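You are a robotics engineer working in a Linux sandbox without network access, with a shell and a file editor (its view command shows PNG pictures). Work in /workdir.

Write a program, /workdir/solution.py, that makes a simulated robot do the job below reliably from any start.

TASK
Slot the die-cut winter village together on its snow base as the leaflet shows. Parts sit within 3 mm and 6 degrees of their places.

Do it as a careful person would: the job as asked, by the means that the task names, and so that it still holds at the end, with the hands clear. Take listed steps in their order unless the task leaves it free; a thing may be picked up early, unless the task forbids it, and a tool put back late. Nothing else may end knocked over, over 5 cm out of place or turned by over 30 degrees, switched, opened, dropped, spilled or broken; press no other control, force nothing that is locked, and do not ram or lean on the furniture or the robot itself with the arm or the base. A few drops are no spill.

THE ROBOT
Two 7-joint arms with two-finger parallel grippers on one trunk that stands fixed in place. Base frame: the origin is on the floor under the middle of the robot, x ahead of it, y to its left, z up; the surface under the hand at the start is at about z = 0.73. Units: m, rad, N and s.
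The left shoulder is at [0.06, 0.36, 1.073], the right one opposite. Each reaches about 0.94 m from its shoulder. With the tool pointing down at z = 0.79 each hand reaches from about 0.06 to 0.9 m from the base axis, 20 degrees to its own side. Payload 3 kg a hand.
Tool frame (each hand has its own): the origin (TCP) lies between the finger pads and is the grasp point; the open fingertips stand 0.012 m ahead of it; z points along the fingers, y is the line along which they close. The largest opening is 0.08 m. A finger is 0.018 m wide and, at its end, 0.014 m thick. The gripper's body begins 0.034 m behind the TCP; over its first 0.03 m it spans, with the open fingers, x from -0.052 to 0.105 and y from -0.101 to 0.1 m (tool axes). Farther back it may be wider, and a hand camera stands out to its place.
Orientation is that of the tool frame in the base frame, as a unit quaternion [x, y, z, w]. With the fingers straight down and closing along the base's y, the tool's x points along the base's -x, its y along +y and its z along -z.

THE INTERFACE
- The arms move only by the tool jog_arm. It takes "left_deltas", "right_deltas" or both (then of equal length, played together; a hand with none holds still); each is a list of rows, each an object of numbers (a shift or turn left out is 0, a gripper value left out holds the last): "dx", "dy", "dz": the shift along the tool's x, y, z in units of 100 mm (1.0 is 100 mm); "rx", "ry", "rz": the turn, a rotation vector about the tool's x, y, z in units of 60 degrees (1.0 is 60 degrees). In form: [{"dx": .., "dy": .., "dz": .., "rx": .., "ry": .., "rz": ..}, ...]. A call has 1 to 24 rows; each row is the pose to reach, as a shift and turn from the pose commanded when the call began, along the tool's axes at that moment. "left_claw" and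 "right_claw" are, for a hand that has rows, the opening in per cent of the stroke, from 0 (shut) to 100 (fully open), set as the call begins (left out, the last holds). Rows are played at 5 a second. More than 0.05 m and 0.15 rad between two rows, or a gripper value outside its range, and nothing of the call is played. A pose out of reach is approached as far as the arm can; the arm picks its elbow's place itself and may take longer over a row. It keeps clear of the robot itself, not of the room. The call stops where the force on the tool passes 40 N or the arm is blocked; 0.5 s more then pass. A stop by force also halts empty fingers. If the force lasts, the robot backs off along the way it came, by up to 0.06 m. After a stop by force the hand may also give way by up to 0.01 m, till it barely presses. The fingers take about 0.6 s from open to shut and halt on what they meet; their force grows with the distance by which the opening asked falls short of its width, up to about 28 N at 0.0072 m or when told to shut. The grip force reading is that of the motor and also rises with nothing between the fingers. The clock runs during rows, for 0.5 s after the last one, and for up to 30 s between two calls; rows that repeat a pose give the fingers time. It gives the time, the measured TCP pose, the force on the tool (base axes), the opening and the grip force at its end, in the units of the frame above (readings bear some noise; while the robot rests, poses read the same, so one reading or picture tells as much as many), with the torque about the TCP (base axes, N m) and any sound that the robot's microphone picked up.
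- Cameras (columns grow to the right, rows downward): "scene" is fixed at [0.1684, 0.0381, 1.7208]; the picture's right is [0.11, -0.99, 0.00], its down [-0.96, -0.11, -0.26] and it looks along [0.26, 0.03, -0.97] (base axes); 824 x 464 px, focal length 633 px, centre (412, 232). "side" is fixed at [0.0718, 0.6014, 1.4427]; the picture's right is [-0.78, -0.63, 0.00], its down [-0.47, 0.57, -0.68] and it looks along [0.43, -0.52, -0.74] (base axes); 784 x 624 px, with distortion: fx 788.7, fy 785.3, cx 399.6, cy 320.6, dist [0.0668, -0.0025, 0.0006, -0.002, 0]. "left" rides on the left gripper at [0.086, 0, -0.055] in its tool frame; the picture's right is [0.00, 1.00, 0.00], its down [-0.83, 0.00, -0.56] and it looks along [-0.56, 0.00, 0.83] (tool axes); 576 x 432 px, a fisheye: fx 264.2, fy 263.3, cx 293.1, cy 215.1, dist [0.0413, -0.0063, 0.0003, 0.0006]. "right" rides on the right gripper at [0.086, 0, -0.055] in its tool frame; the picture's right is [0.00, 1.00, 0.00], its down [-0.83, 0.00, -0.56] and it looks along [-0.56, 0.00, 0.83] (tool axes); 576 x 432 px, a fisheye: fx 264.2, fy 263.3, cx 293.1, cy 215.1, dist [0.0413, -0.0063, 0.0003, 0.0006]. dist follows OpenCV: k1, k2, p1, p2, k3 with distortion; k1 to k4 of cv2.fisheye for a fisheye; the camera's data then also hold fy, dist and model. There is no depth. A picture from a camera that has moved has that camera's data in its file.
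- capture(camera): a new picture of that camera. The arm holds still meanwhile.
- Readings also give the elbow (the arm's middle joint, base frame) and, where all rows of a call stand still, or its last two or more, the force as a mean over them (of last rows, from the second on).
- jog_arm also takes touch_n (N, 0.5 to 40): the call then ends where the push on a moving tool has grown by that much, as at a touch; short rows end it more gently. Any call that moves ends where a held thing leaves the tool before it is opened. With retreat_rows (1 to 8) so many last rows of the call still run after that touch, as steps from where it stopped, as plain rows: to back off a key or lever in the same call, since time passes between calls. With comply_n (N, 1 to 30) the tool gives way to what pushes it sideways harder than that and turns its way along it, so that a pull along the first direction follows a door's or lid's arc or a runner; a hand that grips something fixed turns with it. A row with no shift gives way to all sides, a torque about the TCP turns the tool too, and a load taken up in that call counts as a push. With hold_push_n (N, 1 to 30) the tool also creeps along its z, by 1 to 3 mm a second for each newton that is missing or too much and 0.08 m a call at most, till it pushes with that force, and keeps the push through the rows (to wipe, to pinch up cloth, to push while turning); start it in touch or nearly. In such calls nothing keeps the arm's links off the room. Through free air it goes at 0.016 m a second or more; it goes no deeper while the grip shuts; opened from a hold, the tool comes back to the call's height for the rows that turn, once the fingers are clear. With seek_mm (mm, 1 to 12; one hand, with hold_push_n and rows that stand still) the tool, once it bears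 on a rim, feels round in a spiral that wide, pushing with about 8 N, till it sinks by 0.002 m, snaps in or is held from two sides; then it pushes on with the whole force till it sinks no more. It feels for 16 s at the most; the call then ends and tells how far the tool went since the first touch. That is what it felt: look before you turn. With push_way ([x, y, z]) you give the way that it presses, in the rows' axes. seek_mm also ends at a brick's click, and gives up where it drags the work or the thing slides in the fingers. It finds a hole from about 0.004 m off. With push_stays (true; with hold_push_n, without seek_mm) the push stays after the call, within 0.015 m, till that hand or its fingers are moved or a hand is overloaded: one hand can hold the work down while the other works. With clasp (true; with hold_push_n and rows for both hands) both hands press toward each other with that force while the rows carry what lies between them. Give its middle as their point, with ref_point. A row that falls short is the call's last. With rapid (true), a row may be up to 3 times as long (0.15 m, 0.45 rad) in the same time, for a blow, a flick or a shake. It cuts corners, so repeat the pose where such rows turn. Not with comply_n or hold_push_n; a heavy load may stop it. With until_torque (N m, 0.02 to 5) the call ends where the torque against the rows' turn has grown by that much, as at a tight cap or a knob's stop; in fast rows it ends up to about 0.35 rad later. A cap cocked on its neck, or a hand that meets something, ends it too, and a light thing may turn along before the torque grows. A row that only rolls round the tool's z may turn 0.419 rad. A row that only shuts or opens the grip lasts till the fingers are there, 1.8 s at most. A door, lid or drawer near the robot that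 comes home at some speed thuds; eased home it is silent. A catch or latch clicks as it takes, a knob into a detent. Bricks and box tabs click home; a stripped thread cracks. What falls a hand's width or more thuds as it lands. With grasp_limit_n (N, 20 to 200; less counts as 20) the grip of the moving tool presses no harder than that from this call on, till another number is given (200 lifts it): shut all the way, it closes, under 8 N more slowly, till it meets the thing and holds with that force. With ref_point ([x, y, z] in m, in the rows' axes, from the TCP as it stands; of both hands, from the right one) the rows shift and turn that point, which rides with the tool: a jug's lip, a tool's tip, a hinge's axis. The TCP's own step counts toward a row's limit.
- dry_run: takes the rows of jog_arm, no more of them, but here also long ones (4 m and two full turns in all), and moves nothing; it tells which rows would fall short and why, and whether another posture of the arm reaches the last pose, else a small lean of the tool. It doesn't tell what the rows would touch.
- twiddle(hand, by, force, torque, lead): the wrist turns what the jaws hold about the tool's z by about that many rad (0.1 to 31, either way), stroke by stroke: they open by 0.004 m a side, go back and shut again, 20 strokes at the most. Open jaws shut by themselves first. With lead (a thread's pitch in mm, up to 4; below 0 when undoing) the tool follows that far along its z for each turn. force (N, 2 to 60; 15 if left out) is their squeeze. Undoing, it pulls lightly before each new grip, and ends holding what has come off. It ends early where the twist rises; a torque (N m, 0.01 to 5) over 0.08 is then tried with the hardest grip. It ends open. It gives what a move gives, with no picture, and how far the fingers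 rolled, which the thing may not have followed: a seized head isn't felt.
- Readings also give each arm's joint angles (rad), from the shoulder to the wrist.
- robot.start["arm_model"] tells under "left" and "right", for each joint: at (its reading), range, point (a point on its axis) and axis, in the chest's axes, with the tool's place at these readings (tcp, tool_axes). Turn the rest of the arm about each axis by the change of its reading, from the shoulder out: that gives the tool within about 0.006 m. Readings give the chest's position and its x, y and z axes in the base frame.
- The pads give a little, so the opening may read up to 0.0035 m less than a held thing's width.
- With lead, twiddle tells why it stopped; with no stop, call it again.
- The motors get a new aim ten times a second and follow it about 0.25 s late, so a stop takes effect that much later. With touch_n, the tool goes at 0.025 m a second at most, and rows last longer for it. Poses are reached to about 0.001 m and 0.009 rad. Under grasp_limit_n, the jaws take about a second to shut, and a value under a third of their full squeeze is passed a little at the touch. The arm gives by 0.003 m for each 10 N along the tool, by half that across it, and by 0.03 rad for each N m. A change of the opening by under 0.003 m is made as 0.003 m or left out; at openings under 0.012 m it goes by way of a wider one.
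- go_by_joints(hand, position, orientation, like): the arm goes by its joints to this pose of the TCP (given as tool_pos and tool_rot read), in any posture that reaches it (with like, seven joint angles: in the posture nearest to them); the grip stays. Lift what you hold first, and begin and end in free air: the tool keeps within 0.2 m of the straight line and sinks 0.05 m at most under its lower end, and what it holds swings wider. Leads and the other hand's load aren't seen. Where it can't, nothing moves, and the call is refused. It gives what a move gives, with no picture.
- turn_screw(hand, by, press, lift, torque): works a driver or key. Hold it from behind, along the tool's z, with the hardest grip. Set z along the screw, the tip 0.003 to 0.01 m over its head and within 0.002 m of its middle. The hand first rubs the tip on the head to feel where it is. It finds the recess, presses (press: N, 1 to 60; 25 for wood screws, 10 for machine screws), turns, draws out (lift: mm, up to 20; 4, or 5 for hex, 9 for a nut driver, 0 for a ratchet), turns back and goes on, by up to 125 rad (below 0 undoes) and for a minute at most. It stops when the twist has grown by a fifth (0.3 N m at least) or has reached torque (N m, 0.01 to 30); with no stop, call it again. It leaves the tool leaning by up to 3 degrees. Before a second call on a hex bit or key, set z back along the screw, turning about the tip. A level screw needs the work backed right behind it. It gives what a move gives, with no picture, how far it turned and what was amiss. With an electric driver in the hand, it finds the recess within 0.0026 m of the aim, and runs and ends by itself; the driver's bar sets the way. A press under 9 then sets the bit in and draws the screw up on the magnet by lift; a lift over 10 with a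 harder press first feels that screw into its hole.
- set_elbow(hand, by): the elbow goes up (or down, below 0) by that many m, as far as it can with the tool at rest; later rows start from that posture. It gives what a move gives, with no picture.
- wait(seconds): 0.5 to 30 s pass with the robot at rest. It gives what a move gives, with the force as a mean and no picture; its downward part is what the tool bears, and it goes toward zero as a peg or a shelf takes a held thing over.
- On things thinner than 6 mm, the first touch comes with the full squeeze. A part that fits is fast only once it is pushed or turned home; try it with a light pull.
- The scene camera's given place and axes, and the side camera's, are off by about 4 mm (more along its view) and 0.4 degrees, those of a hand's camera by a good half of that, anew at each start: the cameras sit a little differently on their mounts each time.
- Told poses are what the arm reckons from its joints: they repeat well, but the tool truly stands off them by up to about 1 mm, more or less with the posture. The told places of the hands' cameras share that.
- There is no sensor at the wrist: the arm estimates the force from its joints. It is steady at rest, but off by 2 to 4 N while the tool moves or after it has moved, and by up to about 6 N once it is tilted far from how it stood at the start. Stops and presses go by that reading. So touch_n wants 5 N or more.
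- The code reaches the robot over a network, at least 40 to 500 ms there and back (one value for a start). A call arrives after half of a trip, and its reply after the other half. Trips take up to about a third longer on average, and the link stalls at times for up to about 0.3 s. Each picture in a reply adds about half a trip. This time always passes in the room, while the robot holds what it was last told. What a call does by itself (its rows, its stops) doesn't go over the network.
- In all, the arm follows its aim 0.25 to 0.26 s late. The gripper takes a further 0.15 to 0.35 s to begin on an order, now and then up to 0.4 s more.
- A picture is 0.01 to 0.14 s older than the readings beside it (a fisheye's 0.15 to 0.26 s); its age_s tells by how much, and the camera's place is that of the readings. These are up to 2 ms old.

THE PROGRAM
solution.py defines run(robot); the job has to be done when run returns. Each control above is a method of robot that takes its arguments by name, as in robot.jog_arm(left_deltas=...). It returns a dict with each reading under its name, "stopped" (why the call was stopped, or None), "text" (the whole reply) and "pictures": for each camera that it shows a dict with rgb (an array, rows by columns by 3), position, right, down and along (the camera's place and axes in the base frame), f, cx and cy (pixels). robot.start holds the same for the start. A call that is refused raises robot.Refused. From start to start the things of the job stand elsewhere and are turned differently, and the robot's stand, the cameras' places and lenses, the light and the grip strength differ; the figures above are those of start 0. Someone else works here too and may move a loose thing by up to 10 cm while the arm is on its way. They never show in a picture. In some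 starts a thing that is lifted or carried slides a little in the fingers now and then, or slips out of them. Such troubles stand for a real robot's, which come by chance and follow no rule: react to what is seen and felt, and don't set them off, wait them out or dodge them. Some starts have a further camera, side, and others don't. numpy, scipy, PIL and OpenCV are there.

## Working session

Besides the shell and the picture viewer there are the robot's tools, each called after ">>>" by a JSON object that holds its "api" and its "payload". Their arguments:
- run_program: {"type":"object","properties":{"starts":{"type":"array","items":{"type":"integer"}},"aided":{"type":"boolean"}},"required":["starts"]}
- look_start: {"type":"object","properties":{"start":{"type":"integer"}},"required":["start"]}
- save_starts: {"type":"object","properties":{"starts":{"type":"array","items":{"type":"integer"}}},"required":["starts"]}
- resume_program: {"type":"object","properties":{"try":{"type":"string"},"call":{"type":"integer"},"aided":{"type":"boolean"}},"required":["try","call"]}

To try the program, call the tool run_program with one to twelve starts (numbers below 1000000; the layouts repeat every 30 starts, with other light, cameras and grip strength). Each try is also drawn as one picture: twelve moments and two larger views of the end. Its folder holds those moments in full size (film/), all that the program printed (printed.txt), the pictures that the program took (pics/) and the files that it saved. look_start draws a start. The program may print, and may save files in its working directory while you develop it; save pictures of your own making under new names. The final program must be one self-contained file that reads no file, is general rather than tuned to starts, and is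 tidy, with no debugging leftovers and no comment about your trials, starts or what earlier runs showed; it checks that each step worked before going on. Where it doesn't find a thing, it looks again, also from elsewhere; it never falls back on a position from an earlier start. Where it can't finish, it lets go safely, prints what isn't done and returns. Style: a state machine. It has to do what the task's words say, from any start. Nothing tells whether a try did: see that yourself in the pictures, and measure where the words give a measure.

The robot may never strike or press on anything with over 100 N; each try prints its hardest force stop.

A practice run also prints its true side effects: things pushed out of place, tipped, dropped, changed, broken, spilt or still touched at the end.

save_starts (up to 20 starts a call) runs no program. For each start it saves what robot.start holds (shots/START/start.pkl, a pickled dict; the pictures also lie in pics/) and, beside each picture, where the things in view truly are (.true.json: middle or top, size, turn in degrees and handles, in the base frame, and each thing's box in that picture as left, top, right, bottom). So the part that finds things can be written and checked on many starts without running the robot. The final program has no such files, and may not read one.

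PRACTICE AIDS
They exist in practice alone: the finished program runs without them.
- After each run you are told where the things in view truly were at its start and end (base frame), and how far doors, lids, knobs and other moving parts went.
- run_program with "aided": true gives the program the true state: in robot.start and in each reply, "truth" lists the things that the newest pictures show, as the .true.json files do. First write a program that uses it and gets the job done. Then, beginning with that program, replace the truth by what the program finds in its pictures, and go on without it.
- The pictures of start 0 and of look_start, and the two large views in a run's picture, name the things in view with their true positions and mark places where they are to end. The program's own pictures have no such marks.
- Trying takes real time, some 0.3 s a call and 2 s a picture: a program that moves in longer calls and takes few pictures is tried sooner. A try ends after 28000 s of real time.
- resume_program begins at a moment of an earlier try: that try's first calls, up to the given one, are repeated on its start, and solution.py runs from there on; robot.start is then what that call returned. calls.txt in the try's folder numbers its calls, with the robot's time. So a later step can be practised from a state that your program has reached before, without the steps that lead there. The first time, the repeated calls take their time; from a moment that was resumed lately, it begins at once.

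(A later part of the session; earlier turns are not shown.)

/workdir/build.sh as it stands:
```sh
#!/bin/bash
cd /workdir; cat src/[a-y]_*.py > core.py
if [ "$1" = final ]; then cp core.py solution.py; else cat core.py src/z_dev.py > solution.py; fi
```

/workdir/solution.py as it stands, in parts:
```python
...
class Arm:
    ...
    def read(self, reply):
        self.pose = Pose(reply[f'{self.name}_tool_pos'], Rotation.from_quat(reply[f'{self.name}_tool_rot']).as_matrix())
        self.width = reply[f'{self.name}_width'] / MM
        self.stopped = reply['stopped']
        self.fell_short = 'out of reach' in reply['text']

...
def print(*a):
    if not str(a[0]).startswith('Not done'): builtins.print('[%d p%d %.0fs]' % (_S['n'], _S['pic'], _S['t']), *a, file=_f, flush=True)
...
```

```bash
cd /workdir && cat src/j_job.py | sed -n 1,360p
```

```text
# ---------------------------------------------------------------- the job

BASE_HEIGHT = 0.757     # first guess only: it is measured by touch
ATTEMPTS = 15           # for each place
LEAST_GAP = 0.8         # round the hand as it takes a fallen piece, in millimetres
CALIBRATION = ((-0.03, 0.07, 0), (0.02, 0, 0), (0, 0, 90), (-0.03, 0, 170), (-0.03, 0.06, 90))
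SURVEY = (((-0.1, 0.35, 0.26), (0.07, 0.34, 0.22)), ((-0.13, 0.12, 0.24),),
          ((-0.17, 0.41, 0.24), (0.0, 0.3, 0.2), (-0.04, 0.22, 0.22)))
LEVELS = (-5, 28)       # on which a fallen piece may lie: the mat, a rack or the base, and the cottages' walls
AREAS = grid((-0.14, 0.04), (-0.1, 0.1, -0.3, 0.3), [0])
LOOKOUTS = ((-0.07, 0.1, 0.24), (0.08, 0.09, 0.23), (0, 0.19, 0.22), (-0.13, 0.04, 0.21), (0, -0.02, 0.22))
CLOSE_UPS = ((-0.07, 0.03, 0.175), (0, 0.1, 0.175), (0.07, 0.03, 0.175))
NUDGES = ((0, 0), (1.2, 0), (-1.2, 0), (0, 2), (0, -2), (2.2, 0), (-2.2, 0), (1, 2), (-1, -2), (-1, 2), (1, -2),
          (0, 1), (0, -1), (0, 3.5), (0, -3.5))


class State(Enum):
    FIND_BASE = auto()
    CALIBRATE = auto()
    SURVEY = auto()
    CHOOSE = auto()
    LOCATE = auto()
    GRASP = auto()
    CARRY = auto()
    INSERT = auto()
    RELEASE = auto()
    CHECK = auto()
    ADJUST = auto()
    REVIEW = auto()
    BACK_OFF = auto()
    PUT_DOWN = auto()
    SEARCH = auto()
    PICK_UP = auto()
    MAKE_ROOM = auto()
    HAND_OVER = auto()
    FINISH = auto()


@dataclass(eq=False)
class Piece:
    """A piece that has been seen, with its pose in the base's frame."""
    kind: Kind
    pose: Pose
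    score: float = 1.0


class Job:
    """The state machine: each state is a method that returns the next state."""

    def __init__(self, robot):
        self.robot = robot
        self.left, self.right = Arm(robot, 'left'), Arm(robot, 'right')
        self.arm = self.right           # the working arm
        self.pieces = []                # seen beside the base
        self.racks = []                 # where boards have been seen standing
        self.done = []                  # places that are filled
        self.unreviewed = [place for place in PLACES if place.kind in (BACKDROP, ROOF)][::-1]
        self.tries = Counter()
        self.place = self.piece = None  # being worked on
        self.grip = None                # on the piece that the working hand holds
        self.taking = None              # the grip in which the other hand is to take it over
        self.lost = []                  # points, in the base's frame, near which to search for that piece
        self.failed = []                # tool poses that did not get hold of it

    def run(self):
        state = State.FIND_BASE
        while state is not State.FINISH:
            try:
                state = getattr(self, state.name.lower())()
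            except (Trouble, ValueError, cv2.error) as trouble:     # the last two: a picture that fits nothing
                print(f'{state.name}: {trouble}')
                self.tries[self.place] += 1
                state = State.BACK_OFF if self.tries[self.place] < ATTEMPTS + 3 else State.FINISH
        self.finish()

    # ---- moving about

    def other(self, arm):
        return self.left if arm is self.right else self.right

    def use(self, arm):
        """Makes one arm the working one, with the other parked."""
        self.other(arm).park()
        self.arm = arm
        return arm

    def handier(self, point, may_cross=True):
        """The arm on a point's side or, where the point lies too close under that shoulder, the other one."""
        near, far = (self.left, self.right) if point[1] > 0 else (self.right, self.left)
        point = near.base(point)
        return far if may_cross and near.distance(point) < 0.33 and far.distance(point) < 0.78 else near

    def travel(self, goal):
        """Takes the empty working hand over everything to a pose, in a fresh posture."""
        self.arm.go_over(goal)
        self.arm.move(goal, opening=20)

    def lookout(self, point, offset):
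        """A pose of the working hand that has its camera at an offset from a point, as far as the arm reaches."""
        arm = self.arm
        goal = eye_pose(arm.base(point + np.multiply(offset, (1, arm.side, 1))), (0, arm.side))
        excess = max(arm.distance(goal.p) - 0.72, 0)
        return goal.shifted([max(0.36 - goal.p[0], 0), 0, 0] + unit(arm.pivots[0] - goal.p) * (excess, excess, 0))

    # ---- looking

    def standing(self, without=None):
        """Kind and pose of all that is known to stand on the base or beside it, as the working arm sees it."""
        things = [thing for thing in self.done + self.pieces if thing is not without]
        return [(thing.kind, self.arm.base @ thing.pose) for thing in things]

    def obstacles(self, without=None):
        return self.arm.boxes() + [bounds(kind, pose) for kind, pose in self.standing(without)]

    def occupied(self):
        """Points all over the base's rim and what is known to stand on or beside it, in the base's frame."""
        things = [thing.pose(cloud(thing.kind, 3) * MM) for thing in self.done + self.pieces]
        return np.concatenate([base_edges(PLACES)[:, 0], *things])

    def visible_edges(self, picture, base, boxes):
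        edges = base_edges(self.done)
        points = base(edges[:, 0])
        return edges[picture.shows(picture.project(points)) & ~hidden(points, picture.pose.p, boxes)]

    def track_base(self, picture, boxes):
        """Refines the working arm's estimate of the base, if the picture shows enough edges that run each way."""
        edges = self.visible_edges(picture, self.arm.base, boxes)
        if len(edges) > 50:
            base, (match,) = fit_edges([(picture, edges)], self.arm.base, LEVEL, (4, 2), self.arm.bleed)
            each_way = np.count_nonzero(match.edges[:, 1, :2], axis=0)
            if each_way.sum() > 0.5 * len(edges) and each_way.min() > 14:
                self.arm.base = base

    def follow_mat(self):
        """Looks whether the mat has been shoved, with the base and the racks on it, and tells both arms if so."""
        arm = self.arm
        self.travel(self.lookout(np.zeros(3), (-0.08, 0.03, 0.23)))
        picture, steps = arm.look(), np.linspace(-0.024, 0.024, 7)
        views = [(picture, self.visible_edges(picture, arm.base, self.obstacles()))]
        guesses = [search_base(picture, arm.base.p[2])[1], *map(arm.base.shifted, grid(steps, steps, [0]))]
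        fits = [fit_edges(views, guess, LEVEL, (8, 4, 2), arm.bleed) for guess in guesses]
        base, (match,) = max(fits, key=lambda fit: len(fit[1][0].edges))
        if len(match.edges) > 0.55 * len(views[0][1]) and np.linalg.norm(base.p - arm.base.p) > 2 * MM:
            shove = base @ arm.base.inverse()
            self.left.base, self.right.base = shove @ self.left.base, shove @ self.right.base

    def note_pieces(self, picture):
        """Adds what a picture shows to the pieces, keeping the best sighting at a spot and the best of a kind."""
        base = self.arm.base
        roofs = [(score, kind, pose) for score, kind, pose in search_roofs(picture, base)
                 if score > 0.67 and np.linalg.norm(pose.p - picture.pose.p) < 0.38]
        for score, kind, pose in (*roofs, *racked_boards(picture, self.arm.boxes(), base, BOARDS)):
            pose = base.inverse() @ pose
            rivals = [piece for piece in self.pieces if np.linalg.norm((piece.pose.p - pose.p)[:2]) < 0.035]
            if not on_base(pose.p) and all(score > piece.score for piece in rivals):
                self.pieces = [piece for piece in self.pieces if piece not in rivals] + [Piece(kind, pose, score)]
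        for kind in (*BOARDS, ROOF):
            alike = sorted((piece for piece in self.pieces if piece.kind is kind), key=lambda piece: -piece.score)
            self.pieces = [piece for piece in self.pieces if piece not in alike[self.wanted()[kind]:]]

    def wanted(self):
        """How many places of each kind are open."""
        return Counter(place.kind for place in PLACES if place not in self.done)

    def missing(self):
        """How many pieces of each kind have yet to be found."""
        return self.wanted() - Counter(piece.kind for piece in self.pieces)

    def inspect(self):
        """Looks at the place: (how well its piece is recognised there, the piece's pose in the frame of its seat)."""
        arm, place = self.arm, self.place
        seat = self.seat(arm)
        away = arm.base.R @ ([0, arm.side * 0.085, 0] if place.crosswise else [-0.085, 0, 0])
        eye = seat([0, 0.05, 0]) + away * (place.kind is not ROOF)
        goal = eye_pose(eye, seat.R[:, 1]).at_height(arm.base.p[2] + 0.125)
        arm.move(arm.aim.at_height(max(goal.p[2], arm.aim.p[2])), goal)
        picture = arm.look()
        self.track_base(picture, self.obstacles())
        seat = self.seat(arm)
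        if place.kind is ROOF:
            score, seen = fit_roof([picture], seat, seated=True)
        else:
            free = (1, 4) if place.kind is BACKDROP else (0, 1, 4, 5)
            views, lifts = [(picture, self.obstacles(place))], np.arange(0, place.guided, 5) * MM
            score, seen, _ = max((fit_piece(views, place.kind, seat.raised(lift), free) for lift in lifts), key=first)
        return score, seat.inverse() @ seen

    def sight(self, views, spot):
        """The likeliest sighting of the lost piece near a point: (score, pose)."""
        base, kind = self.arm.base, self.place.kind
        grounds = [base @ Pose(spot + UP * level * MM) for level in LEVELS]
        if kind is ROOF:
            found = search_fallen_roof([picture for picture, _ in views], grounds[0], 130, base(self.occupied()))
        else:
            picture, boxes = views[-1]
            found = [match for ground in grounds for match in search_fallen(picture, boxes, kind, ground)]
            found += [(score, pose) for score, _, pose in racked_boards(picture, self.arm.boxes(), base, [kind])]
            others = [pose(kind.middle) - picture.pose.p for other, pose in self.standing() if other is kind]
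            found = [(score, pose) for score, pose in found
                     if all(angle(pose(kind.middle) - picture.pose.p, other) > 2.5 for other in others)]
        return max(found, key=first, default=(0, None))

    def measure(self, guess):
        """Measures the fallen piece from three sides: (score, pose)."""
        arm, kind = self.arm, self.place.kind
        spot = arm.base.inverse()(guess(kind.middle)) * (1, 1, 0)
        views = []
        for offset in CLOSE_UPS:
            arm.move(self.lookout(spot, offset))
            views.append((arm.look(), self.obstacles()))
        if kind is ROOF:
            return max(self.sight(views, spot), refine(views, kind, [guess]), key=first)
        lowest = guess(cloud(kind) * MM)[:, 2].min() - arm.base.p[2]
        return fit_fallen(views, kind, arm.base @ Pose(spot + UP * max(lowest, LEVELS[0] * MM)), guess)

    # ---- handling

    def seat(self, arm):
        """The place's pose as an arm sees it, its y axis toward the side on which that hand's camera rides there."""
        way = [-1, 0, 0] if self.place.crosswise else [0, self.place.camera_side(arm.side), 0]
        return arm.base @ facing(self.place.pose, way)

    def expect_held(self):
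        if not self.arm.holds(self.grip.span):
            raise Trouble('the piece is no longer held')

    def lift(self):
        self.arm.play(self.arm.path([self.arm.aim.raised(0.012)], pace=4 * MM))
        self.expect_held()

    def sink(self, goal):
        """Lowers the held piece by feel, wiggling a tab that catches in its slot; returns how high it stays, in mm."""
        arm, caught = self.arm, TAB_DEPTH + 0.3
        while True:
            arm.feel(goal.raised(-2.5 * MM))
            self.expect_held()
            height = (arm.pose.p[2] - goal.p[2]) / MM
            if not (self.place.kind.tabs and 2.5 < height < caught - 1.2):
                return height
            caught = height
            arm.wiggle(goal.raised((height - 2.5) * MM))

    def lower(self, nudges):
        """Lowers the held piece into its seat; where it lands beside its slot, tries again a little to each side.

        Tabs that meet the base too early, or a seat that is not felt, show that the piece has slid in the fingers.
        """
        arm, place, slid = self.arm, self.place, False
        waiting = list(nudges)
        while waiting:
            across, along = waiting.pop(0)
            goal = self.seat(arm) @ Pose([across * MM, along * MM, 0]) @ self.grip.hold
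            arm.move(goal.at_height(arm.aim.p[2]))
            height = self.sink(goal)
            while height < -2 and self.grip.hold.p[2] > 0.02:
                self.grip.hold, goal = self.grip.hold.raised(-4 * MM), goal.raised(-4 * MM)
                height = self.sink(goal)
            if height < place.guided:
                return True
            arm.move(arm.aim.raised((TAB_DEPTH + 3) * MM), pace=6 * MM)
            if place.kind.tabs and height > TAB_DEPTH + 2 and not slid:
                self.grip.hold = self.grip.hold.raised((height - TAB_DEPTH) * MM)
                waiting, slid = list(nudges), True
        return False

    def let_go(self, opening):
        """Takes the load off, opens in two steps so that the piece can't tip, and draws the fingers off it."""
        arm, span = self.arm, self.grip.span
        self.grip = None
        arm.play([arm.aim.at_height(arm.pose.p[2])] * 2)
        arm.grip(span + LOOSE - BOARD)
        if opening > LOOSE:
            arm.grip(span + opening - BOARD)
        arm.move(arm.aim.raised(0.022), pace=6 * MM)

    def floor(self, piece):
        """Points round a fallen piece, so far under the tops of the mat, the racks and the base as a touch gives."""
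        x, y, _ = piece.mean(0) / MM
        steps = np.arange(-135, 136, 3)
        floor = grid(x + steps, y + steps, [min(piece[:, 2].min() / MM, -MAT_DROP) - 5])
        blocks = [(rack.pose.p[:2] / MM, (RACK / 2, max(rack.kind.half + 10, 43)), -RACK_DROP) for rack in self.racks]
        blocks += [(np.multiply(signs, np.divide(BASE_SIZE, 2) - 5), (13, 13), -RACK_DROP)
                   for signs in itertools.product((-1, 1), repeat=2)]
        for middle, half, top in (*blocks, ((0, 0), np.divide(BASE_SIZE, 2), 0)):
            floor[(np.abs(floor[:, :2] - middle) - half < 2).all(1), 2] = top - 3
        return floor * MM

    def roomy_grips(self, grips):
        """Those grips on the fallen piece that at worst graze something else, each with the gap that it leaves."""
        pose, things = self.piece.pose, self.occupied()
        own = pose(cloud(self.piece.kind) * MM)
        floor, things = self.floor(own), things[things[:, 2] > 0]
        for grip in grips:
            tool, shut = pose @ grip.hold, grip.span / 2 if grip.rough else grip.span
            gap = 7 if angle(tool.R[:, 2], -UP) < 55 else 0
            for opening, points, graze in ((grip.opening, things, 2.5), (shut, things, 2.5), (grip.opening, own, 1),
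                                           (grip.opening, floor, 0), (shut, floor, 0)):
                if gap > LEAST_GAP:
                    gap = min(gap, clearance(tool, opening, points) + graze)
            if gap > LEAST_GAP:
                yield grip, gap

    def pick_up_options(self):
        """The ways to take the fallen piece that have not failed yet, each an arm and a grip, the best first."""
        kind, pose, rated = self.piece.kind, self.piece.pose, []
        spare = list(self.roomy_grips([*spare_grips(kind), *rough_grips(kind, pose)]))
        for arm in (self.left, self.right):
            for grip, gap in (*self.roomy_grips(both_ways(usual_grip(self.place, arm))), *spare):
                tool = pose @ grip.hold
                distance = arm.distance(arm.base(tool.p))
                repeats = sum(max(1 - np.linalg.norm(tool.p - old.p) / 0.014, 0) for old in self.failed
                              if abs(tool.R[:, 1] @ old.R[:, 1]) > 0.85)
                flaws = angle(tool.R[:, 2], -UP) / 15 + 20 * max(distance - 0.6, 0) + 7 * repeats
                if distance < 0.8 and repeats < 0.8:
                    rated.append((grip.merit + gap - flaws, arm, grip))
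        return [option[1:] for option in sorted(rated, key=first, reverse=True)]

    def take_over_grip(self, giver, giving):
        """The grip in which the other hand can take the piece from one that holds it so, if there is any."""
        taker = self.other(giver)
        for taking in sorted(both_ways(usual_grip(self.place, taker)), key=partial(hands_apart, giving), reverse=True):
            if hands_apart(giving, taking) > 2:
                shown, holds = presentation(giver, giving, taking), (taking.hold, *hand_over_looks(giving, taking))
                if giver.reaches(shown @ giving.hold) and all(taker.reaches(shown @ hold) for hold in holds):
                    return taking
        return None

    def plan_pick_up(self):
        """How to take the fallen piece: (arm, grip, the state that follows), or None.

        Best is the usual grip, next one from which the other hand can take the piece over. Failing both, any grip
        will do to move the piece to where there is more room.
        """
        placers = [arm for arm in (self.left, self.right)
                   if arm.reaches(self.seat(arm) @ usual_grip(self.place, arm).hold)]
        fallback = None
        for arm, grip in self.pick_up_options():
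            onward = not grip.rough and (arm if grip.usual else self.other(arm)) in placers
            if onward and not grip.usual:
                onward = self.taking = self.take_over_grip(arm, grip)
            if (onward or not fallback) and arm.reaches(arm.base @ self.piece.pose @ grip.hold):
                if onward:
                    return arm, grip, State.CARRY if grip.usual else State.HAND_OVER
                fallback = arm, grip, State.PUT_DOWN
        return fallback

    def neighbour(self):
        """The nearest board that stands in a rack close by the fallen piece and has not been tried yet, if any."""
        own = self.piece.pose(cloud(self.piece.kind, 6) * MM)
        gaps = [(np.linalg.norm((own - piece.pose.p)[:, :2], axis=1).min() / MM - piece.kind.half, piece)
                for piece in self.pieces if piece in self.racks and not self.tries[piece]]
        gap, piece = min(gaps, key=first, default=(math.inf, None))
        return piece if gap < 40 else None

    def set_down(self):
        """Sets what is held down in front of the base, where and how there is most room; returns the tool's pose."""
        arm, grip, points = self.arm, self.grip, self.occupied()
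```

```bash
cd /workdir && cat src/j_job.py | sed -n 361,700p
```

```text
        def merit(tool):
            room = min(np.linalg.norm(points - tool.p, axis=1).min() / MM, 60)
            gap = min(clearance(tool, grip.span + 20, points), clearance(Pose(tool.p, DOWN), 60, points), 10)
            across, _, up = (tool @ grip.hold.inverse()).R[0]
            return room / 3 + 2 * gap + 6 * up + 3 * abs(across)

        spots = grid((-0.12, -0.15), np.linspace(-0.1, 0.1, 9), [FINGERTIP + (1.5 - MAT_DROP) * MM])
        tools = sorted((Pose(spot, turn('z', yaw) @ DOWN) for spot in spots for yaw in (0, 90, -90)), key=merit)
        goal = arm.base @ next((tool for tool in tools[::-1] if arm.reaches(arm.base @ tool)), tools[-1])
        arm.go_over(goal, loaded=True)
        arm.move(goal.raised(0.12))
        arm.feel(goal, pace=4 * MM)
        tool = arm.base.inverse() @ arm.pose
        self.let_go(20)
        return tool

    # ---- states: getting ready

    def find_base(self):
        score, base = max((search_base(Picture(data), BASE_HEIGHT) for data in self.robot.start['pictures'].values()),
                          key=first)
        for arm in (self.left, self.right):
            if score < 0.6:
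                arm.move(Pose([0.5, arm.side * 0.2, 1.1], DOWN))
                score, base = search_base(arm.look(), BASE_HEIGHT)
        if score < 0.6:
            print('The snow base was not found.')
            return State.FINISH
        self.left.base = self.right.base = base
        return State.CALIBRATE

    def calibrate(self):
        """One hand at a time looks at the base with its wrist at several turns and feels its height."""
        arm = self.use(self.right if self.right.bleed is None else self.left)
        views = []
        for x, y, yaw in CALIBRATION:
            goal = arm.base @ Pose([x, y * arm.side, 0.125], turn('z', -arm.side * yaw) @ DOWN)
            if views:
                arm.move(goal)
            else:
                self.travel(goal)
            picture = arm.look()
            _, guess = search_base(picture, arm.base.p[2])
            edges = self.visible_edges(picture, guess, arm.boxes())
            base, (match,) = fit_edges([(picture, edges)], guess, ANY, (8, 4, 2, 2))
            if len(match.edges) < 0.5 * len(edges):
                raise Trouble('the base does not look as it should')
            views.append((picture, match))
        base = flat_pose(*base.p, base.yaw)
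        spot = base @ Pose([-0.042, arm.side * 0.06, FINGERTIP], turn('z', -arm.side * 90) @ DOWN)
        arm.move(spot.raised(0.018), opening=14)
        if not arm.feel(spot.raised(-0.017), pace=1.5 * MM):
            raise Trouble('the base was not felt')
        top = arm.pose.p[2] - FINGERTIP
        arm.move(spot.raised(0.1))
        arm.mount, base, arm.bleed = calibrate(views, base, top)
        arm.base = flat_pose(*base.p, base.yaw)
        return State.CALIBRATE if arm is self.right else State.SURVEY

    def survey(self):
        """Looks over the mat from one spot after another until a piece is known for every open place.

        If the piece that is needed now does not stand anywhere, it has to be searched for all over.
        """
        self.pieces = []
        for spots in SURVEY:
            for arm in (self.arm, self.other(self.arm)):
                for x, y, z in spots:
                    if self.missing():
                        self.use(arm)
                        goal = eye_pose(arm.base([x, arm.side * y, z]), (0, arm.side))
                        self.travel(goal.shifted([max(0.4 - goal.p[0], 0), 0, 0]))
                        self.note_pieces(arm.look())
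        self.racks += [piece for piece in self.pieces if piece.kind is not ROOF]
        if self.place and not self.lost and all(piece.kind is not self.place.kind for piece in self.pieces):
            self.lost = list(AREAS)
        return State.CHOOSE

    # ---- states: placing a piece

    def choose(self):
        """Takes up the next open place in the leaflet's order, with the nearest piece and the handier arm."""
        self.place = next((place for place in PLACES if place not in self.done), None)
        if self.place is None:
            return State.REVIEW
        if self.tries[self.place] >= ATTEMPTS:
            return State.FINISH
        if self.lost:
            return State.SEARCH
        pieces = [piece for piece in self.pieces if piece.kind is self.place.kind]
        if not pieces:
            self.tries[self.place] += ATTEMPTS // 3
            return State.SURVEY
        self.piece = min(pieces, key=lambda piece: np.linalg.norm(piece.pose.p - self.place.pose.p))
        self.use(self.handier(self.piece.pose([0, 0, WRIST + 0.04]), may_cross=self.piece.kind is ROOF))
        return State.LOCATE

    def locate(self):
        """Measures the piece from close by, with the wrist turned as it will be for the grasp."""
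        arm, piece = self.arm, self.piece
        pose = arm.base @ piece.pose
        if piece.kind is ROOF:
            way = np.array([-0.6, arm.side, 0])
            ridge = facing(pose, way).R[:, 1]
            self.travel(eye_pose(pose.raised(0.23).p + ridge * 0.04, ridge))
            picture = arm.look()
            score, _, pose = max(search_roofs(picture, arm.base, near=pose.p), key=first, default=(0, ROOF, pose))
            if score > 0.55:
                pose = facing(pose, way)
                arm.move(pose @ usual_grip(self.place, arm).hold.raised(0.065))
                score, pose = fit_roof([arm.look(), picture], pose)
            found = score > 0.55
        else:
            pose = facing(pose, [0, arm.side, 0])
            toward_middle = arm.base.R[:, 0] * (0.08 if piece.pose.p[0] < -0.03 else -0.08)
            self.travel(eye_pose(pose([0, 0.05, 0.18]) + toward_middle, pose.R[:, 1]))
            score, pose, _ = fit_piece([(arm.look(), self.obstacles(piece))], piece.kind, pose, LEVEL, piece.kind.sunk)
            found = score > 0.68
        if not found:
            self.pieces.remove(piece)
            self.lost = [piece.pose.p]
            raise Trouble(f'the {piece.kind.name} is not where it was')
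        piece.pose = arm.base.inverse() @ pose
        return State.GRASP

    def grasp(self):
        self.grip = self.arm.take(self.arm.base @ self.piece.pose, usual_grip(self.place, self.arm))
        self.pieces.remove(self.piece)
        self.lift()
        return State.CARRY

    def carry(self):
        """Lifts the held piece just over all that stands near its way and takes it over its place."""
        arm, place, hold = self.arm, self.place, self.grip.hold
        goal = (self.seat(arm) @ hold).shifted(arm.base.R[:, 0] * place.detour * MM)
        if angle(arm.aim.R[:, 0], goal.R[:, 0]) > 130:
            arm.go_over(goal, loaded=True)
        points, way = arm.base(self.occupied()), np.linspace(arm.aim.p[:2], goal.p[:2], 60)
        near = np.linalg.norm(points[:, None, :2] - way, axis=2).min(1) < (place.kind.half + 16) * MM
        height = points[near, 2].max(initial=arm.base.p[2] + 0.025) + (14 + TAB_DEPTH) * MM + hold.p[2]
        arm.move(arm.aim.at_height(height), goal.at_height(height))
        self.expect_held()
        return State.INSERT

    def insert(self):
        """Measures the base once more from just over the place, and slots the piece in."""
        arm, place = self.arm, self.place
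        detour = arm.base.R[:, 0] * place.detour * MM
        arm.move((self.seat(arm) @ self.grip.hold).shifted(detour).raised((place.entry + 11) * MM), pace=0.015)
        held = bounds(place.kind, (arm.pose @ self.grip.hold.inverse()).raised(-TAB_DEPTH * MM))
        self.track_base(arm.look(), self.obstacles() + [held])
        if place.detour and arm.feel((self.seat(arm) @ self.grip.hold).shifted(detour).raised(0.018), pace=3 * MM):
            raise Trouble(f'the {place.kind.name} met something on its way down')
        if not self.lower([(across, along) for across, along in NUDGES if not (across and place.kind is STARRED)]):
            raise Trouble(f'the {place.kind.name} does not go in')
        return State.RELEASE

    def release(self):
        if self.place not in self.done:
            self.done.append(self.place)
        self.lost = []
        self.let_go(self.place.opening)
        return State.CHECK

    def check(self):
        """Looks whether the piece sits as it should. The backdrop's lean counts once nothing can brush it any more."""
        place = self.place
        score, error = self.inspect()
        if score < 0.6:
            self.done.remove(place)
            self.lost = [place.pose.p]
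            raise Trouble(f'the {place} is not there')
        free = (1, 0, 1) if place.kind.tabs else (1, 1, 1)
        off = np.linalg.norm((error(place.kind.middle) - place.kind.middle) * free) / MM
        turned = math.degrees(np.linalg.norm(rotvec(error.R)))
        strict = place.kind is ROOF or (place.kind is BACKDROP and len(self.done) == len(PLACES))
        if off < (1.8 if strict else 3.5) and turned < (3.5 if strict else 5.5):
            return State.CHOOSE
        self.tries[place] += 2
        if self.tries[place] >= ATTEMPTS:
            print(f'The {place} still seems {off:.1f} mm and {turned:.1f} degrees off.')
            return State.CHOOSE
        self.piece = Piece(place.kind, self.arm.base.inverse() @ self.seat(self.arm) @ error)
        return State.ADJUST

    def adjust(self):
        """Takes a badly seated piece again: a roof is set anew, a board is stood upright and pressed home."""
        arm, place = self.arm, self.place
        pose, seat, grip = arm.base @ self.piece.pose, self.seat(arm), usual_grip(place, arm)
        if place.kind is ROOF:
            self.grip = arm.take(pose, grip)
            self.done.remove(place)
            self.lift()
            return State.CARRY
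        grip.opening = 20 if place.kind is BACKDROP else place.opening
        self.grip = arm.take(seat.at_height(pose.p[2]), grip)
        self.sink(seat @ self.grip.hold)
        return State.RELEASE

    def review(self):
        """Checks once more the pieces that later work may have shifted."""
        if not self.unreviewed:
            return State.FINISH
        self.place = self.unreviewed.pop(0)
        return State.CHECK

    # ---- states: after a mishap

    def back_off(self):
        """Frees the hand. A piece that it still holds is put down, and one that it has lost is searched for."""
        arm = self.arm
        if self.grip and self.place not in self.done:
            if arm.holds(self.grip.span):
                return State.PUT_DOWN
            self.lost = [arm.base.inverse()(arm.pose.p)]
        self.grip = None
        arm.grip(min(max(arm.width + 6, 12), STROKE))
        if arm.base is None:
            return State.FIND_BASE
        arm.rise_to(arm.base.p[2] + 0.13)
        return State.CALIBRATE if self.left.bleed is None else State.CHOOSE

    def put_down(self):
        """Puts the held piece down, so as to take it afresh."""
        self.lost = [self.set_down().p]
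        return State.CHOOSE

    def search(self):
        """Looks for the lost piece from one side after another, and measures it from close by."""
        kind, spot = self.place.kind, self.lost[0] * (1, 1, 0)
        arm = self.use(self.handier(spot))
        self.follow_mat()
        views = []
        for offset in LOOKOUTS:
            self.travel(self.lookout(spot, offset))
            views.append((arm.look(), self.obstacles()))
            score, pose = self.sight(views, spot)
            if score > 0.65:
                score, pose = self.measure(pose)
            if score > (0.86 if kind in (BACKDROP, SNOWMAN) else 0.72):     # these two have look-alikes in the snow
                self.piece = Piece(kind, at_rest(kind, arm.base.inverse() @ pose), score)
                self.lost = [self.piece.pose(kind.middle)]
                return State.PICK_UP
        del self.lost[0]
        return State.CHOOSE

    def pick_up(self):
        """Takes the fallen piece in the best grip that there is room for."""
        arm, grip, onward = self.plan_pick_up() or (None, None, None)
        if (not grip or grip.rough or len(self.failed) > 2) and self.neighbour():
            return State.MAKE_ROOM
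        if not grip:
            print(f'The fingers cannot get at the fallen {self.piece.kind.name}.')
            self.tries[self.place] += ATTEMPTS // 5
            self.failed = []
            return State.SURVEY
        self.failed.append(self.piece.pose @ grip.hold)
        pose = self.use(arm).base @ self.piece.pose
        arm.go_over(pose @ grip.hold)
        self.grip = arm.take(pose, grip, wary=True)
        self.lift()
        self.failed = []
        if onward is State.CARRY:
            self.grip = camera_ahead(self.grip)
            arm.go_over(self.seat(arm) @ self.grip.hold, loaded=True)
        return onward

    def make_room(self):
        """Takes a board that stands in the fingers' way out of its rack and sets it aside."""
        piece = self.neighbour()
        self.tries[piece] += 1
        arm = self.use(self.handier(piece.pose.p, may_cross=False))
        pose = facing(arm.base @ piece.pose, [0, arm.side, 0])
        grip = usual_grip(next(place for place in PLACES[::-1] if place.kind is piece.kind), arm)
        arm.go_over(pose @ grip.hold)
        self.grip = grip = arm.take(pose, grip, wary=True)
        self.pieces.remove(piece)
        self.lift()
        self.pieces.append(Piece(piece.kind, self.set_down() @ grip.hold.inverse()))
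        self.failed = []
        return State.CHOOSE

    def hand_over(self):
        """One hand shows the piece to the other, which measures it there and takes it in the usual grip."""
        giver, taker, giving, kind = self.arm, self.other(self.arm), self.grip, self.place.kind
        shown = presentation(giver, giving, self.taking)
        apart = np.array([0, giver.side * 0.14, 0])
        looks = [shown @ look for look in hand_over_looks(giving, self.taking)]
        giver.go_over((shown @ giving.hold).shifted(apart), loaded=True)
        taker.swing(looks[0].shifted(-apart))
        try:
            giver.move(shown @ giving.hold)
            self.expect_held()
            views = []
            for look in looks:
                taker.move(look, opening=20)
                views.append((taker.look(), taker.boxes() + giver.boxes()))
            guesses = [giver.pose @ pivoted(giving, by).inverse() for by in (0, -12, 12, -25, 25)]
            score, pose = refine(views, kind, guesses)
            if score < 0.6:
                raise Trouble(f'the {kind.name} is not seen in the {giver.name} hand')
            taker.move(pose @ self.taking.hold @ Pose([0, 0, -0.06]))
            self.grip = camera_ahead(taker.take(pose, self.taking))
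        except Trouble:
            taker.withdraw(30)
            raise
        self.arm = taker
        giver.withdraw(giving.span + 9)
        self.expect_held()
        taker.go_over(self.seat(taker) @ self.grip.hold, loaded=True)
        return State.CARRY

    def finish(self):
        """Lets go of what is still held, takes the hands clear and tells what is not done."""
        if self.grip:
            with suppress(Trouble):
                self.set_down()
        for arm in (self.arm, self.other(self.arm)):
            with suppress(Trouble):
                arm.park()
        for place in PLACES:
            if place not in self.done:
                print(f'Not done: {place}')


def run(robot):
    Job(robot).run()
```

```bash
cd /workdir && cat src/h_arm.py src/i_grips.py
```

```text
# ---------------------------------------------------------------- the arms

DOWN = turn('y', 180)
FINGERTIP = 12 * MM
STROKE, LOOSE = 80.0, 7.0      # openings: the widest, and one that only just frees a board
EYE = np.array([0.086, 0.0, -0.055])
WRIST, WRIST_OFFSET, FOLDED = 0.207, 0.088, 0.222     # wrist over the TCP, off its axis, and nearest to the shoulder
TOUCH = 8.0
TRAVEL = 0.21                  # over the base, for moves by the joints


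class Trouble(Exception):
    """A step did not work: a move was refused or stopped, or a piece is not where it should be."""


def eye_pose(eye, way):
    """The tool's pose, fingers down, that has the camera at `eye` and on the side `way` of the fingers."""
    turned = turn('z', math.degrees(math.atan2(-way[1], -way[0]))) @ DOWN
    return Pose(eye - turned @ EYE, turned)


class Arm:
    """One arm with its gripper and hand camera. It keeps its own estimate of the base, as its camera sees it."""

    def __init__(self, robot, name):
        self.robot, self.name = robot, name
        self.side = 1 if name == 'left' else -1
        model, chest = robot.start['arm_model'][name], np.array(robot.start['chest position'])
        self.model_angles, self.limits = np.array(model['at']), np.array(model['range'])
        self.pivots, self.axes = np.array(model['point']) + chest, np.array(model['axis'])
        self.model_tool = Pose(np.array(model['tcp']) + chest, np.array(model['tool_axes']).T)
        self.mount, self.bleed = Pose(), None
        self.base = None
        self.read(robot.start)
        self.aim = self.pose

    def read(self, reply):
        self.pose = Pose(reply[f'{self.name}_tool_pos'], Rotation.from_quat(reply[f'{self.name}_tool_rot']).as_matrix())
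        self.width = reply[f'{self.name}_width'] / MM
        self.stopped = reply['stopped']
        self.fell_short = 'out of reach' in reply['text']

    def distance(self, point):
        """The level distance of a point from the shoulder."""
        return float(np.linalg.norm((point - self.pivots[0])[:2]))

    def reachable(self, pose):
        """The pose, moved away from the shoulder where the elbow could not fold far enough for it."""
        x, y, z = pose([0, 0, -WRIST]) - self.pivots[0]
        least = WRIST_OFFSET + math.sqrt(max(FOLDED ** 2 - z ** 2, 0))
        return pose.shifted(np.array([x, y, 0]) * max(least / math.hypot(x, y) - 1, 0))

    def posture(self, goal):
        """Joint angles for a pose of the tool, and by how much they miss it (1 is 0.1 m or 19 degrees).

        The arm stays in an upright plane, which keeps the elbow off the walls.
        """
        def errors(angles):
            chain = Pose()
            for pivot, spin in zip(self.pivots, rotation(self.axes * (angles - self.model_angles)[:, None])):
                chain = chain @ Pose(pivot - spin @ pivot, spin)
            tool = chain @ self.model_tool
            return np.concatenate([(tool.p - goal.p) * 10, rotvec(tool.R.T @ goal.R) * 3, angles[2:3]])

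        heading = math.atan2(*(goal.p - self.pivots[0])[1::-1])
        roll = math.remainder(math.radians(Pose(R=goal.R @ DOWN).yaw) - heading, math.tau)
        low, high = self.limits.T
        seed = np.clip([-self.side * heading, 0, 0, 2.2, 0, 0.9, self.side * roll], low + 0.1, high - 0.1)
        fit = least_squares(errors, seed, bounds=(low + 0.03, high - 0.03), max_nfev=40)
        return fit.x, np.abs(fit.fun[:6]).max()

    def reaches(self, pose):
        return np.linalg.norm(self.reachable(pose).p - pose.p) < MM and self.posture(pose)[1] < 0.02

    def swing(self, goal):
        """Goes to a pose high in free air by the joints, which also puts the elbow back in its place."""
        goal = self.reachable(goal)
        angles, miss = self.posture(goal)
        if miss > 0.2:
            raise Trouble(f'the {self.name} arm would have to stick its elbow out')
        try:
            self.read(self.robot.go_by_joints(hand=self.name, position=goal.p.tolist(),
                                              orientation=Rotation.from_matrix(goal.R).as_quat().tolist(),
                                              like=angles.tolist()))
        except self.robot.Refused:
            self.move(goal)
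            return
        self.aim = self.pose if self.stopped else goal
        if self.stopped:
            raise Trouble(self.stopped)

    def play(self, poses, opening=None, **options):
        """Plays poses as rows; returns whether all of them were played."""
        if opening is not None:
            options[f'{self.name}_claw'] = 100 * min(opening / STROKE, 1)
        for row in range(0, len(poses), 24):
            batch = poses[row:row + 24]
            steps = [self.aim.inverse() @ pose for pose in batch]
            rows = [dict(zip(('dx', 'dy', 'dz', 'rx', 'ry', 'rz'),
                             map(float, [*step.p * 10, *rotvec(step.R) * 3 / math.pi]))) for step in steps]
            try:
                self.read(self.robot.jog_arm(**{f'{self.name}_deltas': rows}, **options))
            except self.robot.Refused as refusal:
                raise Trouble(str(refusal)) from refusal
            if self.stopped or self.fell_short:
                self.aim = self.pose
                return False
            self.aim = batch[-1]
        return True

    def path(self, goals, pace):
        poses, start = [], self.aim
        for goal in goals:
            spin = rotvec(start.R.T @ goal.R)
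            count = math.ceil(max(np.linalg.norm(goal.p - start.p) / pace, np.linalg.norm(spin) / 0.13, 1))
            poses += [Pose(start.p + (goal.p - start.p) * k / count, start.R @ rotation(spin * k / count))
                      for k in range(1, count + 1)]
            start = goal
        return poses

    def move(self, *goals, pace=0.03, **options):
        """Goes in straight lines through free air."""
        poses = [self.reachable(pose) for pose in self.path(goals, pace)]
        self.play(poses + poses[-1:], **options)
        if self.stopped or np.linalg.norm(self.pose.p - poses[-1].p) > 6 * MM:
            raise Trouble(self.stopped or f'the {self.name} hand fell short of its goal')

    def feel(self, *goals, pace=2 * MM):
        """Creeps along straight lines; returns whether the tool met something on the way."""
        self.play(self.path(goals, pace), touch_n=TOUCH)
        return bool(self.stopped)

    def wiggle(self, middle):
        """Circles in a small spiral round a pose."""
        turns = zip(np.linspace(0.6, 1.8, 16) * MM, np.arange(16) * math.pi / 4)
        self.play([middle.shifted([r * math.cos(t), r * math.sin(t), 0]) for r, t in turns] + [middle])

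    def grip(self, opening):
        self.play([self.aim] * 5, opening)

    def rise_to(self, z):
        if self.aim.p[2] < z:
            self.move(self.aim.at_height(z))

    def go_over(self, goal, loaded=False):
        """Rises clear of everything and swings to just over a pose."""
        height = self.base.p[2] + TRAVEL + 0.02 * loaded
        self.rise_to(height)
        self.swing(goal.at_height(max(height, goal.p[2])))

    def park(self):
        if self.base is not None:
            _, y, z = self.base.p
            goal = eye_pose(np.array([0.57, y + self.side * 0.54, z + 0.42]), (0, self.side))
            if np.linalg.norm(self.aim.p - goal.p) > 0.02:
                self.go_over(goal)

    def withdraw(self, opening):
        """Opens, backs away from the other hand and parks."""
        self.grip(opening)
        back = self.aim @ Pose([0, 0, -0.05])
        self.move(back, pace=0.012)
        self.move(back.shifted([0, self.side * 0.12, 0]))
        self.park()

    def take(self, pose, grip, wary=False):
        """Comes down over the piece at a pose and shuts the fingers on it; returns the grip as it came out.

        A wary hand goes by feel all the way from over the tallest piece.
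        """
        goal = pose @ grip.hold
        over = goal @ Pose([0, 0, -0.025])
        above = self.reachable(over)
        clear = above.at_height(max(above.p[2], self.base.p[2] + 0.13)) if wary else above
        self.move(clear.at_height(max(self.aim.p[2], clear.p[2])), clear.raised(0.008), clear,
                  opening=grip.opening + 2 * np.linalg.norm(above.p - over.p) / MM)
        if wary:
            self.move(above, pace=5 * MM, touch_n=TOUCH)
        if self.feel(goal, pace=2.5 * MM) and np.linalg.norm(self.pose.p - goal.p) > 4.5 * MM:
            raise Trouble('the fingers met something on their way to the piece')
        self.play([self.aim.at_height(max(self.aim.p[2], self.pose.p[2]))] * 5, opening=0)
        span = self.width + 1 if grip.rough else grip.span
        if not self.holds(span):
            raise Trouble('the piece is not between the fingers')
        return replace(grip, span=span, hold=grip.hold @ Pose(goal.inverse()(self.pose.p) * (1, 0, 1)))

    def holds(self, span):
        return max(span - 5, 1.0) < self.width < span + 1.5

    def look(self):
        return Picture(self.robot.capture(camera=self.name)['pictures'][self.name], self.mount)

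    def boxes(self):
        """Boxes round the two fingers and the gripper's body."""
        inner, outer = self.width / 2 - 2, self.width / 2 + 27
        return [(self.pose, (-12, inner, -40), (12, outer, 14)), (self.pose, (-12, -outer, -40), (12, -inner, 14)),
                (self.pose, (-60, -105, -120), (34, 105, -31))]


# ---------------------------------------------------------------- ways to take a piece

@dataclass(eq=False)
class Grip:
    """The tool's pose in a piece's frame, the span between the fingers, their opening before, and how good it is."""
    hold: Pose
    span: float = BOARD
    opening: float = 20.0
    merit: float = 0.0
    usual: bool = False     # whether the piece can be slotted in like this
    rough: bool = False     # whether the piece will shift as the fingers shut, so that its hold is not known


def usual_grip(place, arm):
    """The grip with which an arm slots a piece into a place."""
    lean = place.lean * np.sign(place.y * place.camera_side(arm.side))
    hold = Pose([0, place.aside * MM, place.grip * MM], turn('x', -lean) @ turn('z', -90) @ DOWN)
    return Grip(hold, merit=15, usual=True)


def both_ways(grip):
    return grip, replace(grip, hold=HALF_TURN @ grip.hold)


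def camera_ahead(grip):
    """The same grip, told so that the hand's camera lies toward the piece's y axis."""
    return max(both_ways(grip), key=lambda way: way.hold.R[1, 0])


def pivoted(grip, degrees):
    """The hold after the piece has turned between the fingertips."""
    return grip.hold @ Pose([0, 0, FINGERTIP], turn('y', degrees)) @ Pose([0, 0, -FINGERTIP])


@lru_cache(maxsize=256)
def hand_shape(opening):
    """Low and high corners of boxes round the hand, in millimetres. They run far back, so they cover its approach."""
    inner = opening / 2
    finger = [(-9, 9, inner, inner + 15.3, 12), (-10, 10, inner, inner + 21, -3), (-11, 11, inner, inner + 27, -13)]
    parts = [*finger, *[(x0, x1, -y1, -y0, z) for x0, x1, y0, y1, z in finger],
             (-31, 31, -100, 100, -34), (-52, 0, -14, 14, -42), (0, 105, -26, 26, -40), (-60, 60, -60, 60, -115)]
    return np.array([((x0, y0, -250), (x1, y1, z)) for x0, x1, y0, y1, z in parts]).swapaxes(0, 1)


@lru_cache(maxsize=None)
def hand_cloud(opening):
    """Points over the front part of the hand."""
    return np.concatenate([grid(np.linspace(low[0], high[0], 9), np.linspace(low[1], high[1], 15),
                                high[2] - np.array([0, 5, 10, 20, 35, 50, 70]))
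                           for low, high in zip(*hand_shape(opening))]) * MM


def clearance(tool, opening, points):
    """The gap between the hand and the nearest of some points, in millimetres."""
    local = (tool.R.T @ (points - tool.p).T) / MM
    x, y, z = local
    local = local.compress((z < -14) | ((z < 32) & (np.abs(x) < 31) & (np.abs(y) < opening / 2 + 47)), axis=1)
    low, high = hand_shape(opening)[..., None]
    return np.maximum(low - local, local - high).max(1).min(initial=20)


def face_grips(kind):
    """Grips on a board's two faces, from all round its outline."""
    points = cloud(kind)
    for lean, offset in itertools.product(range(0, 360, 15), (0, -0.5, 0.5)):
        frame = Pose(R=turn('x', lean)) @ Pose(np.array([0, offset * kind.half, 0]) * MM)
        frame = frame.shifted(kind.middle)
        local = frame.inverse()(points * MM) / MM
        band = local[np.abs(local[:, 1]) < 9, 2]
        if len(band) and (band > band.max() - 13).sum() > 30:
            for yaw, opening in itertools.product((90, -90), (20, 11)):
                hold = frame @ Pose(UP * (band.max() - 1) * MM, turn('z', yaw) @ DOWN)
                yield Grip(hold, BOARD, opening, merit=4 + opening / 10)


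def pinch_lines(kind):
    """The lines across which a board can be pinched: (middle, direction, span, merit) each.

    A board tends to slide out of a pinch on slanted edges, and to swing out of one on two points far from its middle.
    """
    points = cloud(kind, 1)
    along, up = np.eye(3)[1:]
    heights = np.arange(1, kind.height - 3)
    halves = np.array([points[np.abs(points[:, 2] - h) < 1.2, 1].max() for h in heights])
    for h, half in zip(heights[:-9:5], halves[::5]):
        nearby = halves[np.abs(heights - h) < 9]
        contact, slanted = max(np.count_nonzero(np.abs(nearby - half) < 0.4), 4), nearby.max() > half + 0.4
        yield (0, 0, h), along, 2 * half, (-0.5 if slanted else 1) - abs(h - points[:, 2].mean()) / contact
    for at, length in kind.tabs:
        yield (0, at, -5), along, length, -1.5
    yield (0, 0, (kind.height - TAB_DEPTH) / 2), up, kind.height + TAB_DEPTH, -1


def edge_grips(kind):
    """Pinches with the fingertips on two opposite edges of a board, the hand over the face that its x axis leaves."""
    leans = [(0, 0), (0, -6), (0, 6), *[(sign * lean, sign * 8) for lean in (12, 24, 36, 48, 60) for sign in (1, -1)]]
    for middle, axis, span, merit in pinch_lines(kind):
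        for (lean, shift), way, depth in itertools.product(leans, (1, -1), (2, 4.5, 8)):
            square = np.array([np.cross(axis * way, (-1, 0, 0)), axis * way, (-1, 0, 0)]).T
            tips = Pose(np.subtract(middle, (depth, 0, 0)) * MM, square @ turn('y', lean))
            hold = tips @ Pose([shift * MM, 0, -FINGERTIP])
            if span < STROKE - 10 and clearance(hold, span + 1, cloud(kind, 1) * MM) > 0:
                yield Grip(hold, span, span + 9, merit + math.sqrt(depth) - abs(lean) / 20 - abs(shift) / 12)


@lru_cache(maxsize=None)
def spare_grips(kind):
    if kind is ROOF:
        return [replace(grip, hold=panel @ grip.hold) for panel in PANELS for grip in face_grips(PANEL)]
    return [*face_grips(kind), *edge_grips(kind)]


def rough_grips(kind, pose):
    """Grips from above across whatever part of a piece comes between the fingers, with the hand turned any way."""
    points = pose(cloud(kind) * MM)
    ways = itertools.product(range(0, 360, 15), range(-36, 37, 12), (0, -9, 9, -18, 18), (12, 5))
    for yaw, lean, aside, bite in ways:
        frame = Pose(pose(kind.middle), turn('z', yaw) @ DOWN @ turn('y', lean)) @ Pose([aside * MM, 0, 0])
        local = frame.inverse()(points) / MM
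        band = local[np.abs(local[:, 0]) < 10]
        if len(band) > 20:
            depth = min(band[:, 2].max() + 2, band[:, 2].min() + bite)
            across = band[band[:, 2] < depth + 2, 1]
            tips = frame @ Pose(np.array([0, (across.min() + across.max()) / 2, depth]) * MM)
            span, merit = np.ptp(across), bite / 4 - 9 - abs(aside) / 6 - np.ptp(across) / 30
            if span < STROKE - 10:
                yield Grip(pose.inverse() @ tips @ Pose([0, 0, -FINGERTIP]), span, span + 9, merit, rough=True)


def hand_over_looks(giving, taking):
    """The poses, in the piece's frame, from which the taking hand looks at the face that the giving one leaves free."""
    free, way = math.copysign(1, giving.hold.R[0, 2]), math.copysign(1, taking.hold.R[1, 0])
    eyes = np.array([(0.13, 0.02, 0.14), (0.08, 0.06, 0.18)]) * (free, way, 1)
    return [eye_pose(eye, (0, way)) for eye in eyes]


def hands_apart(giving, taking):
    """The least gap between the two hands during a hand-over."""
    opening = round(giving.span + 9)
    return min(min(clearance(giving.hold, opening, hold(hand_cloud(taking.opening))),
                   clearance(hold, taking.opening, giving.hold(hand_cloud(opening))))
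               for hold in (taking.hold, *hand_over_looks(giving, taking)))


def presentation(giver, giving, taking):
    """The pose in which to show a piece: both hands on it come from above, the giving one leaning to its own side."""
    one, other = -giving.hold.R[:, 2], -taking.hold.R[:, 2]
    lateral = unit(one - other) * giver.side
    up = one + other if angle(one, other) < 170 else taking.hold.R[:, 0]
    up = unit(up - (up @ lateral) * lateral)
    turned = np.array([np.cross(lateral, up), lateral, up])
    x, y, z = giver.base.p
    return Pose([max(x - 0.11, 0.44), y / 2, z + TRAVEL] - turned @ giving.hold.p, turned)
```

```bash
cd /workdir && ./build.sh final && python -c "import ast,sys; ast.parse(open('solution.py').read()); print('ok')" && wc solution.py && grep -nE "open\(|pickle|truth|RANDOM|start [0-9]|trial|debug" solution.py; cat v.sh
```

```text
ok
 1890 11689 92877 solution.py
#!/bin/bash
# v.sh run-glob : the eventful lines of the logs
for d in runs/$1; do echo "== $d"; grep -v 'track\| feel\|grasp w\|  sink\|locate\|  inspect\| cal \|WIGGLE\|heard: thud\|survey\|  swing' $d/out.txt | awk '/MISS/{m++; if(m>2)next} !/MISS/{if(m>2)print "   ...",m,"misses"; m=0} {print}' | cut -c1-${2:-170} | head -${3:-45}; done
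```

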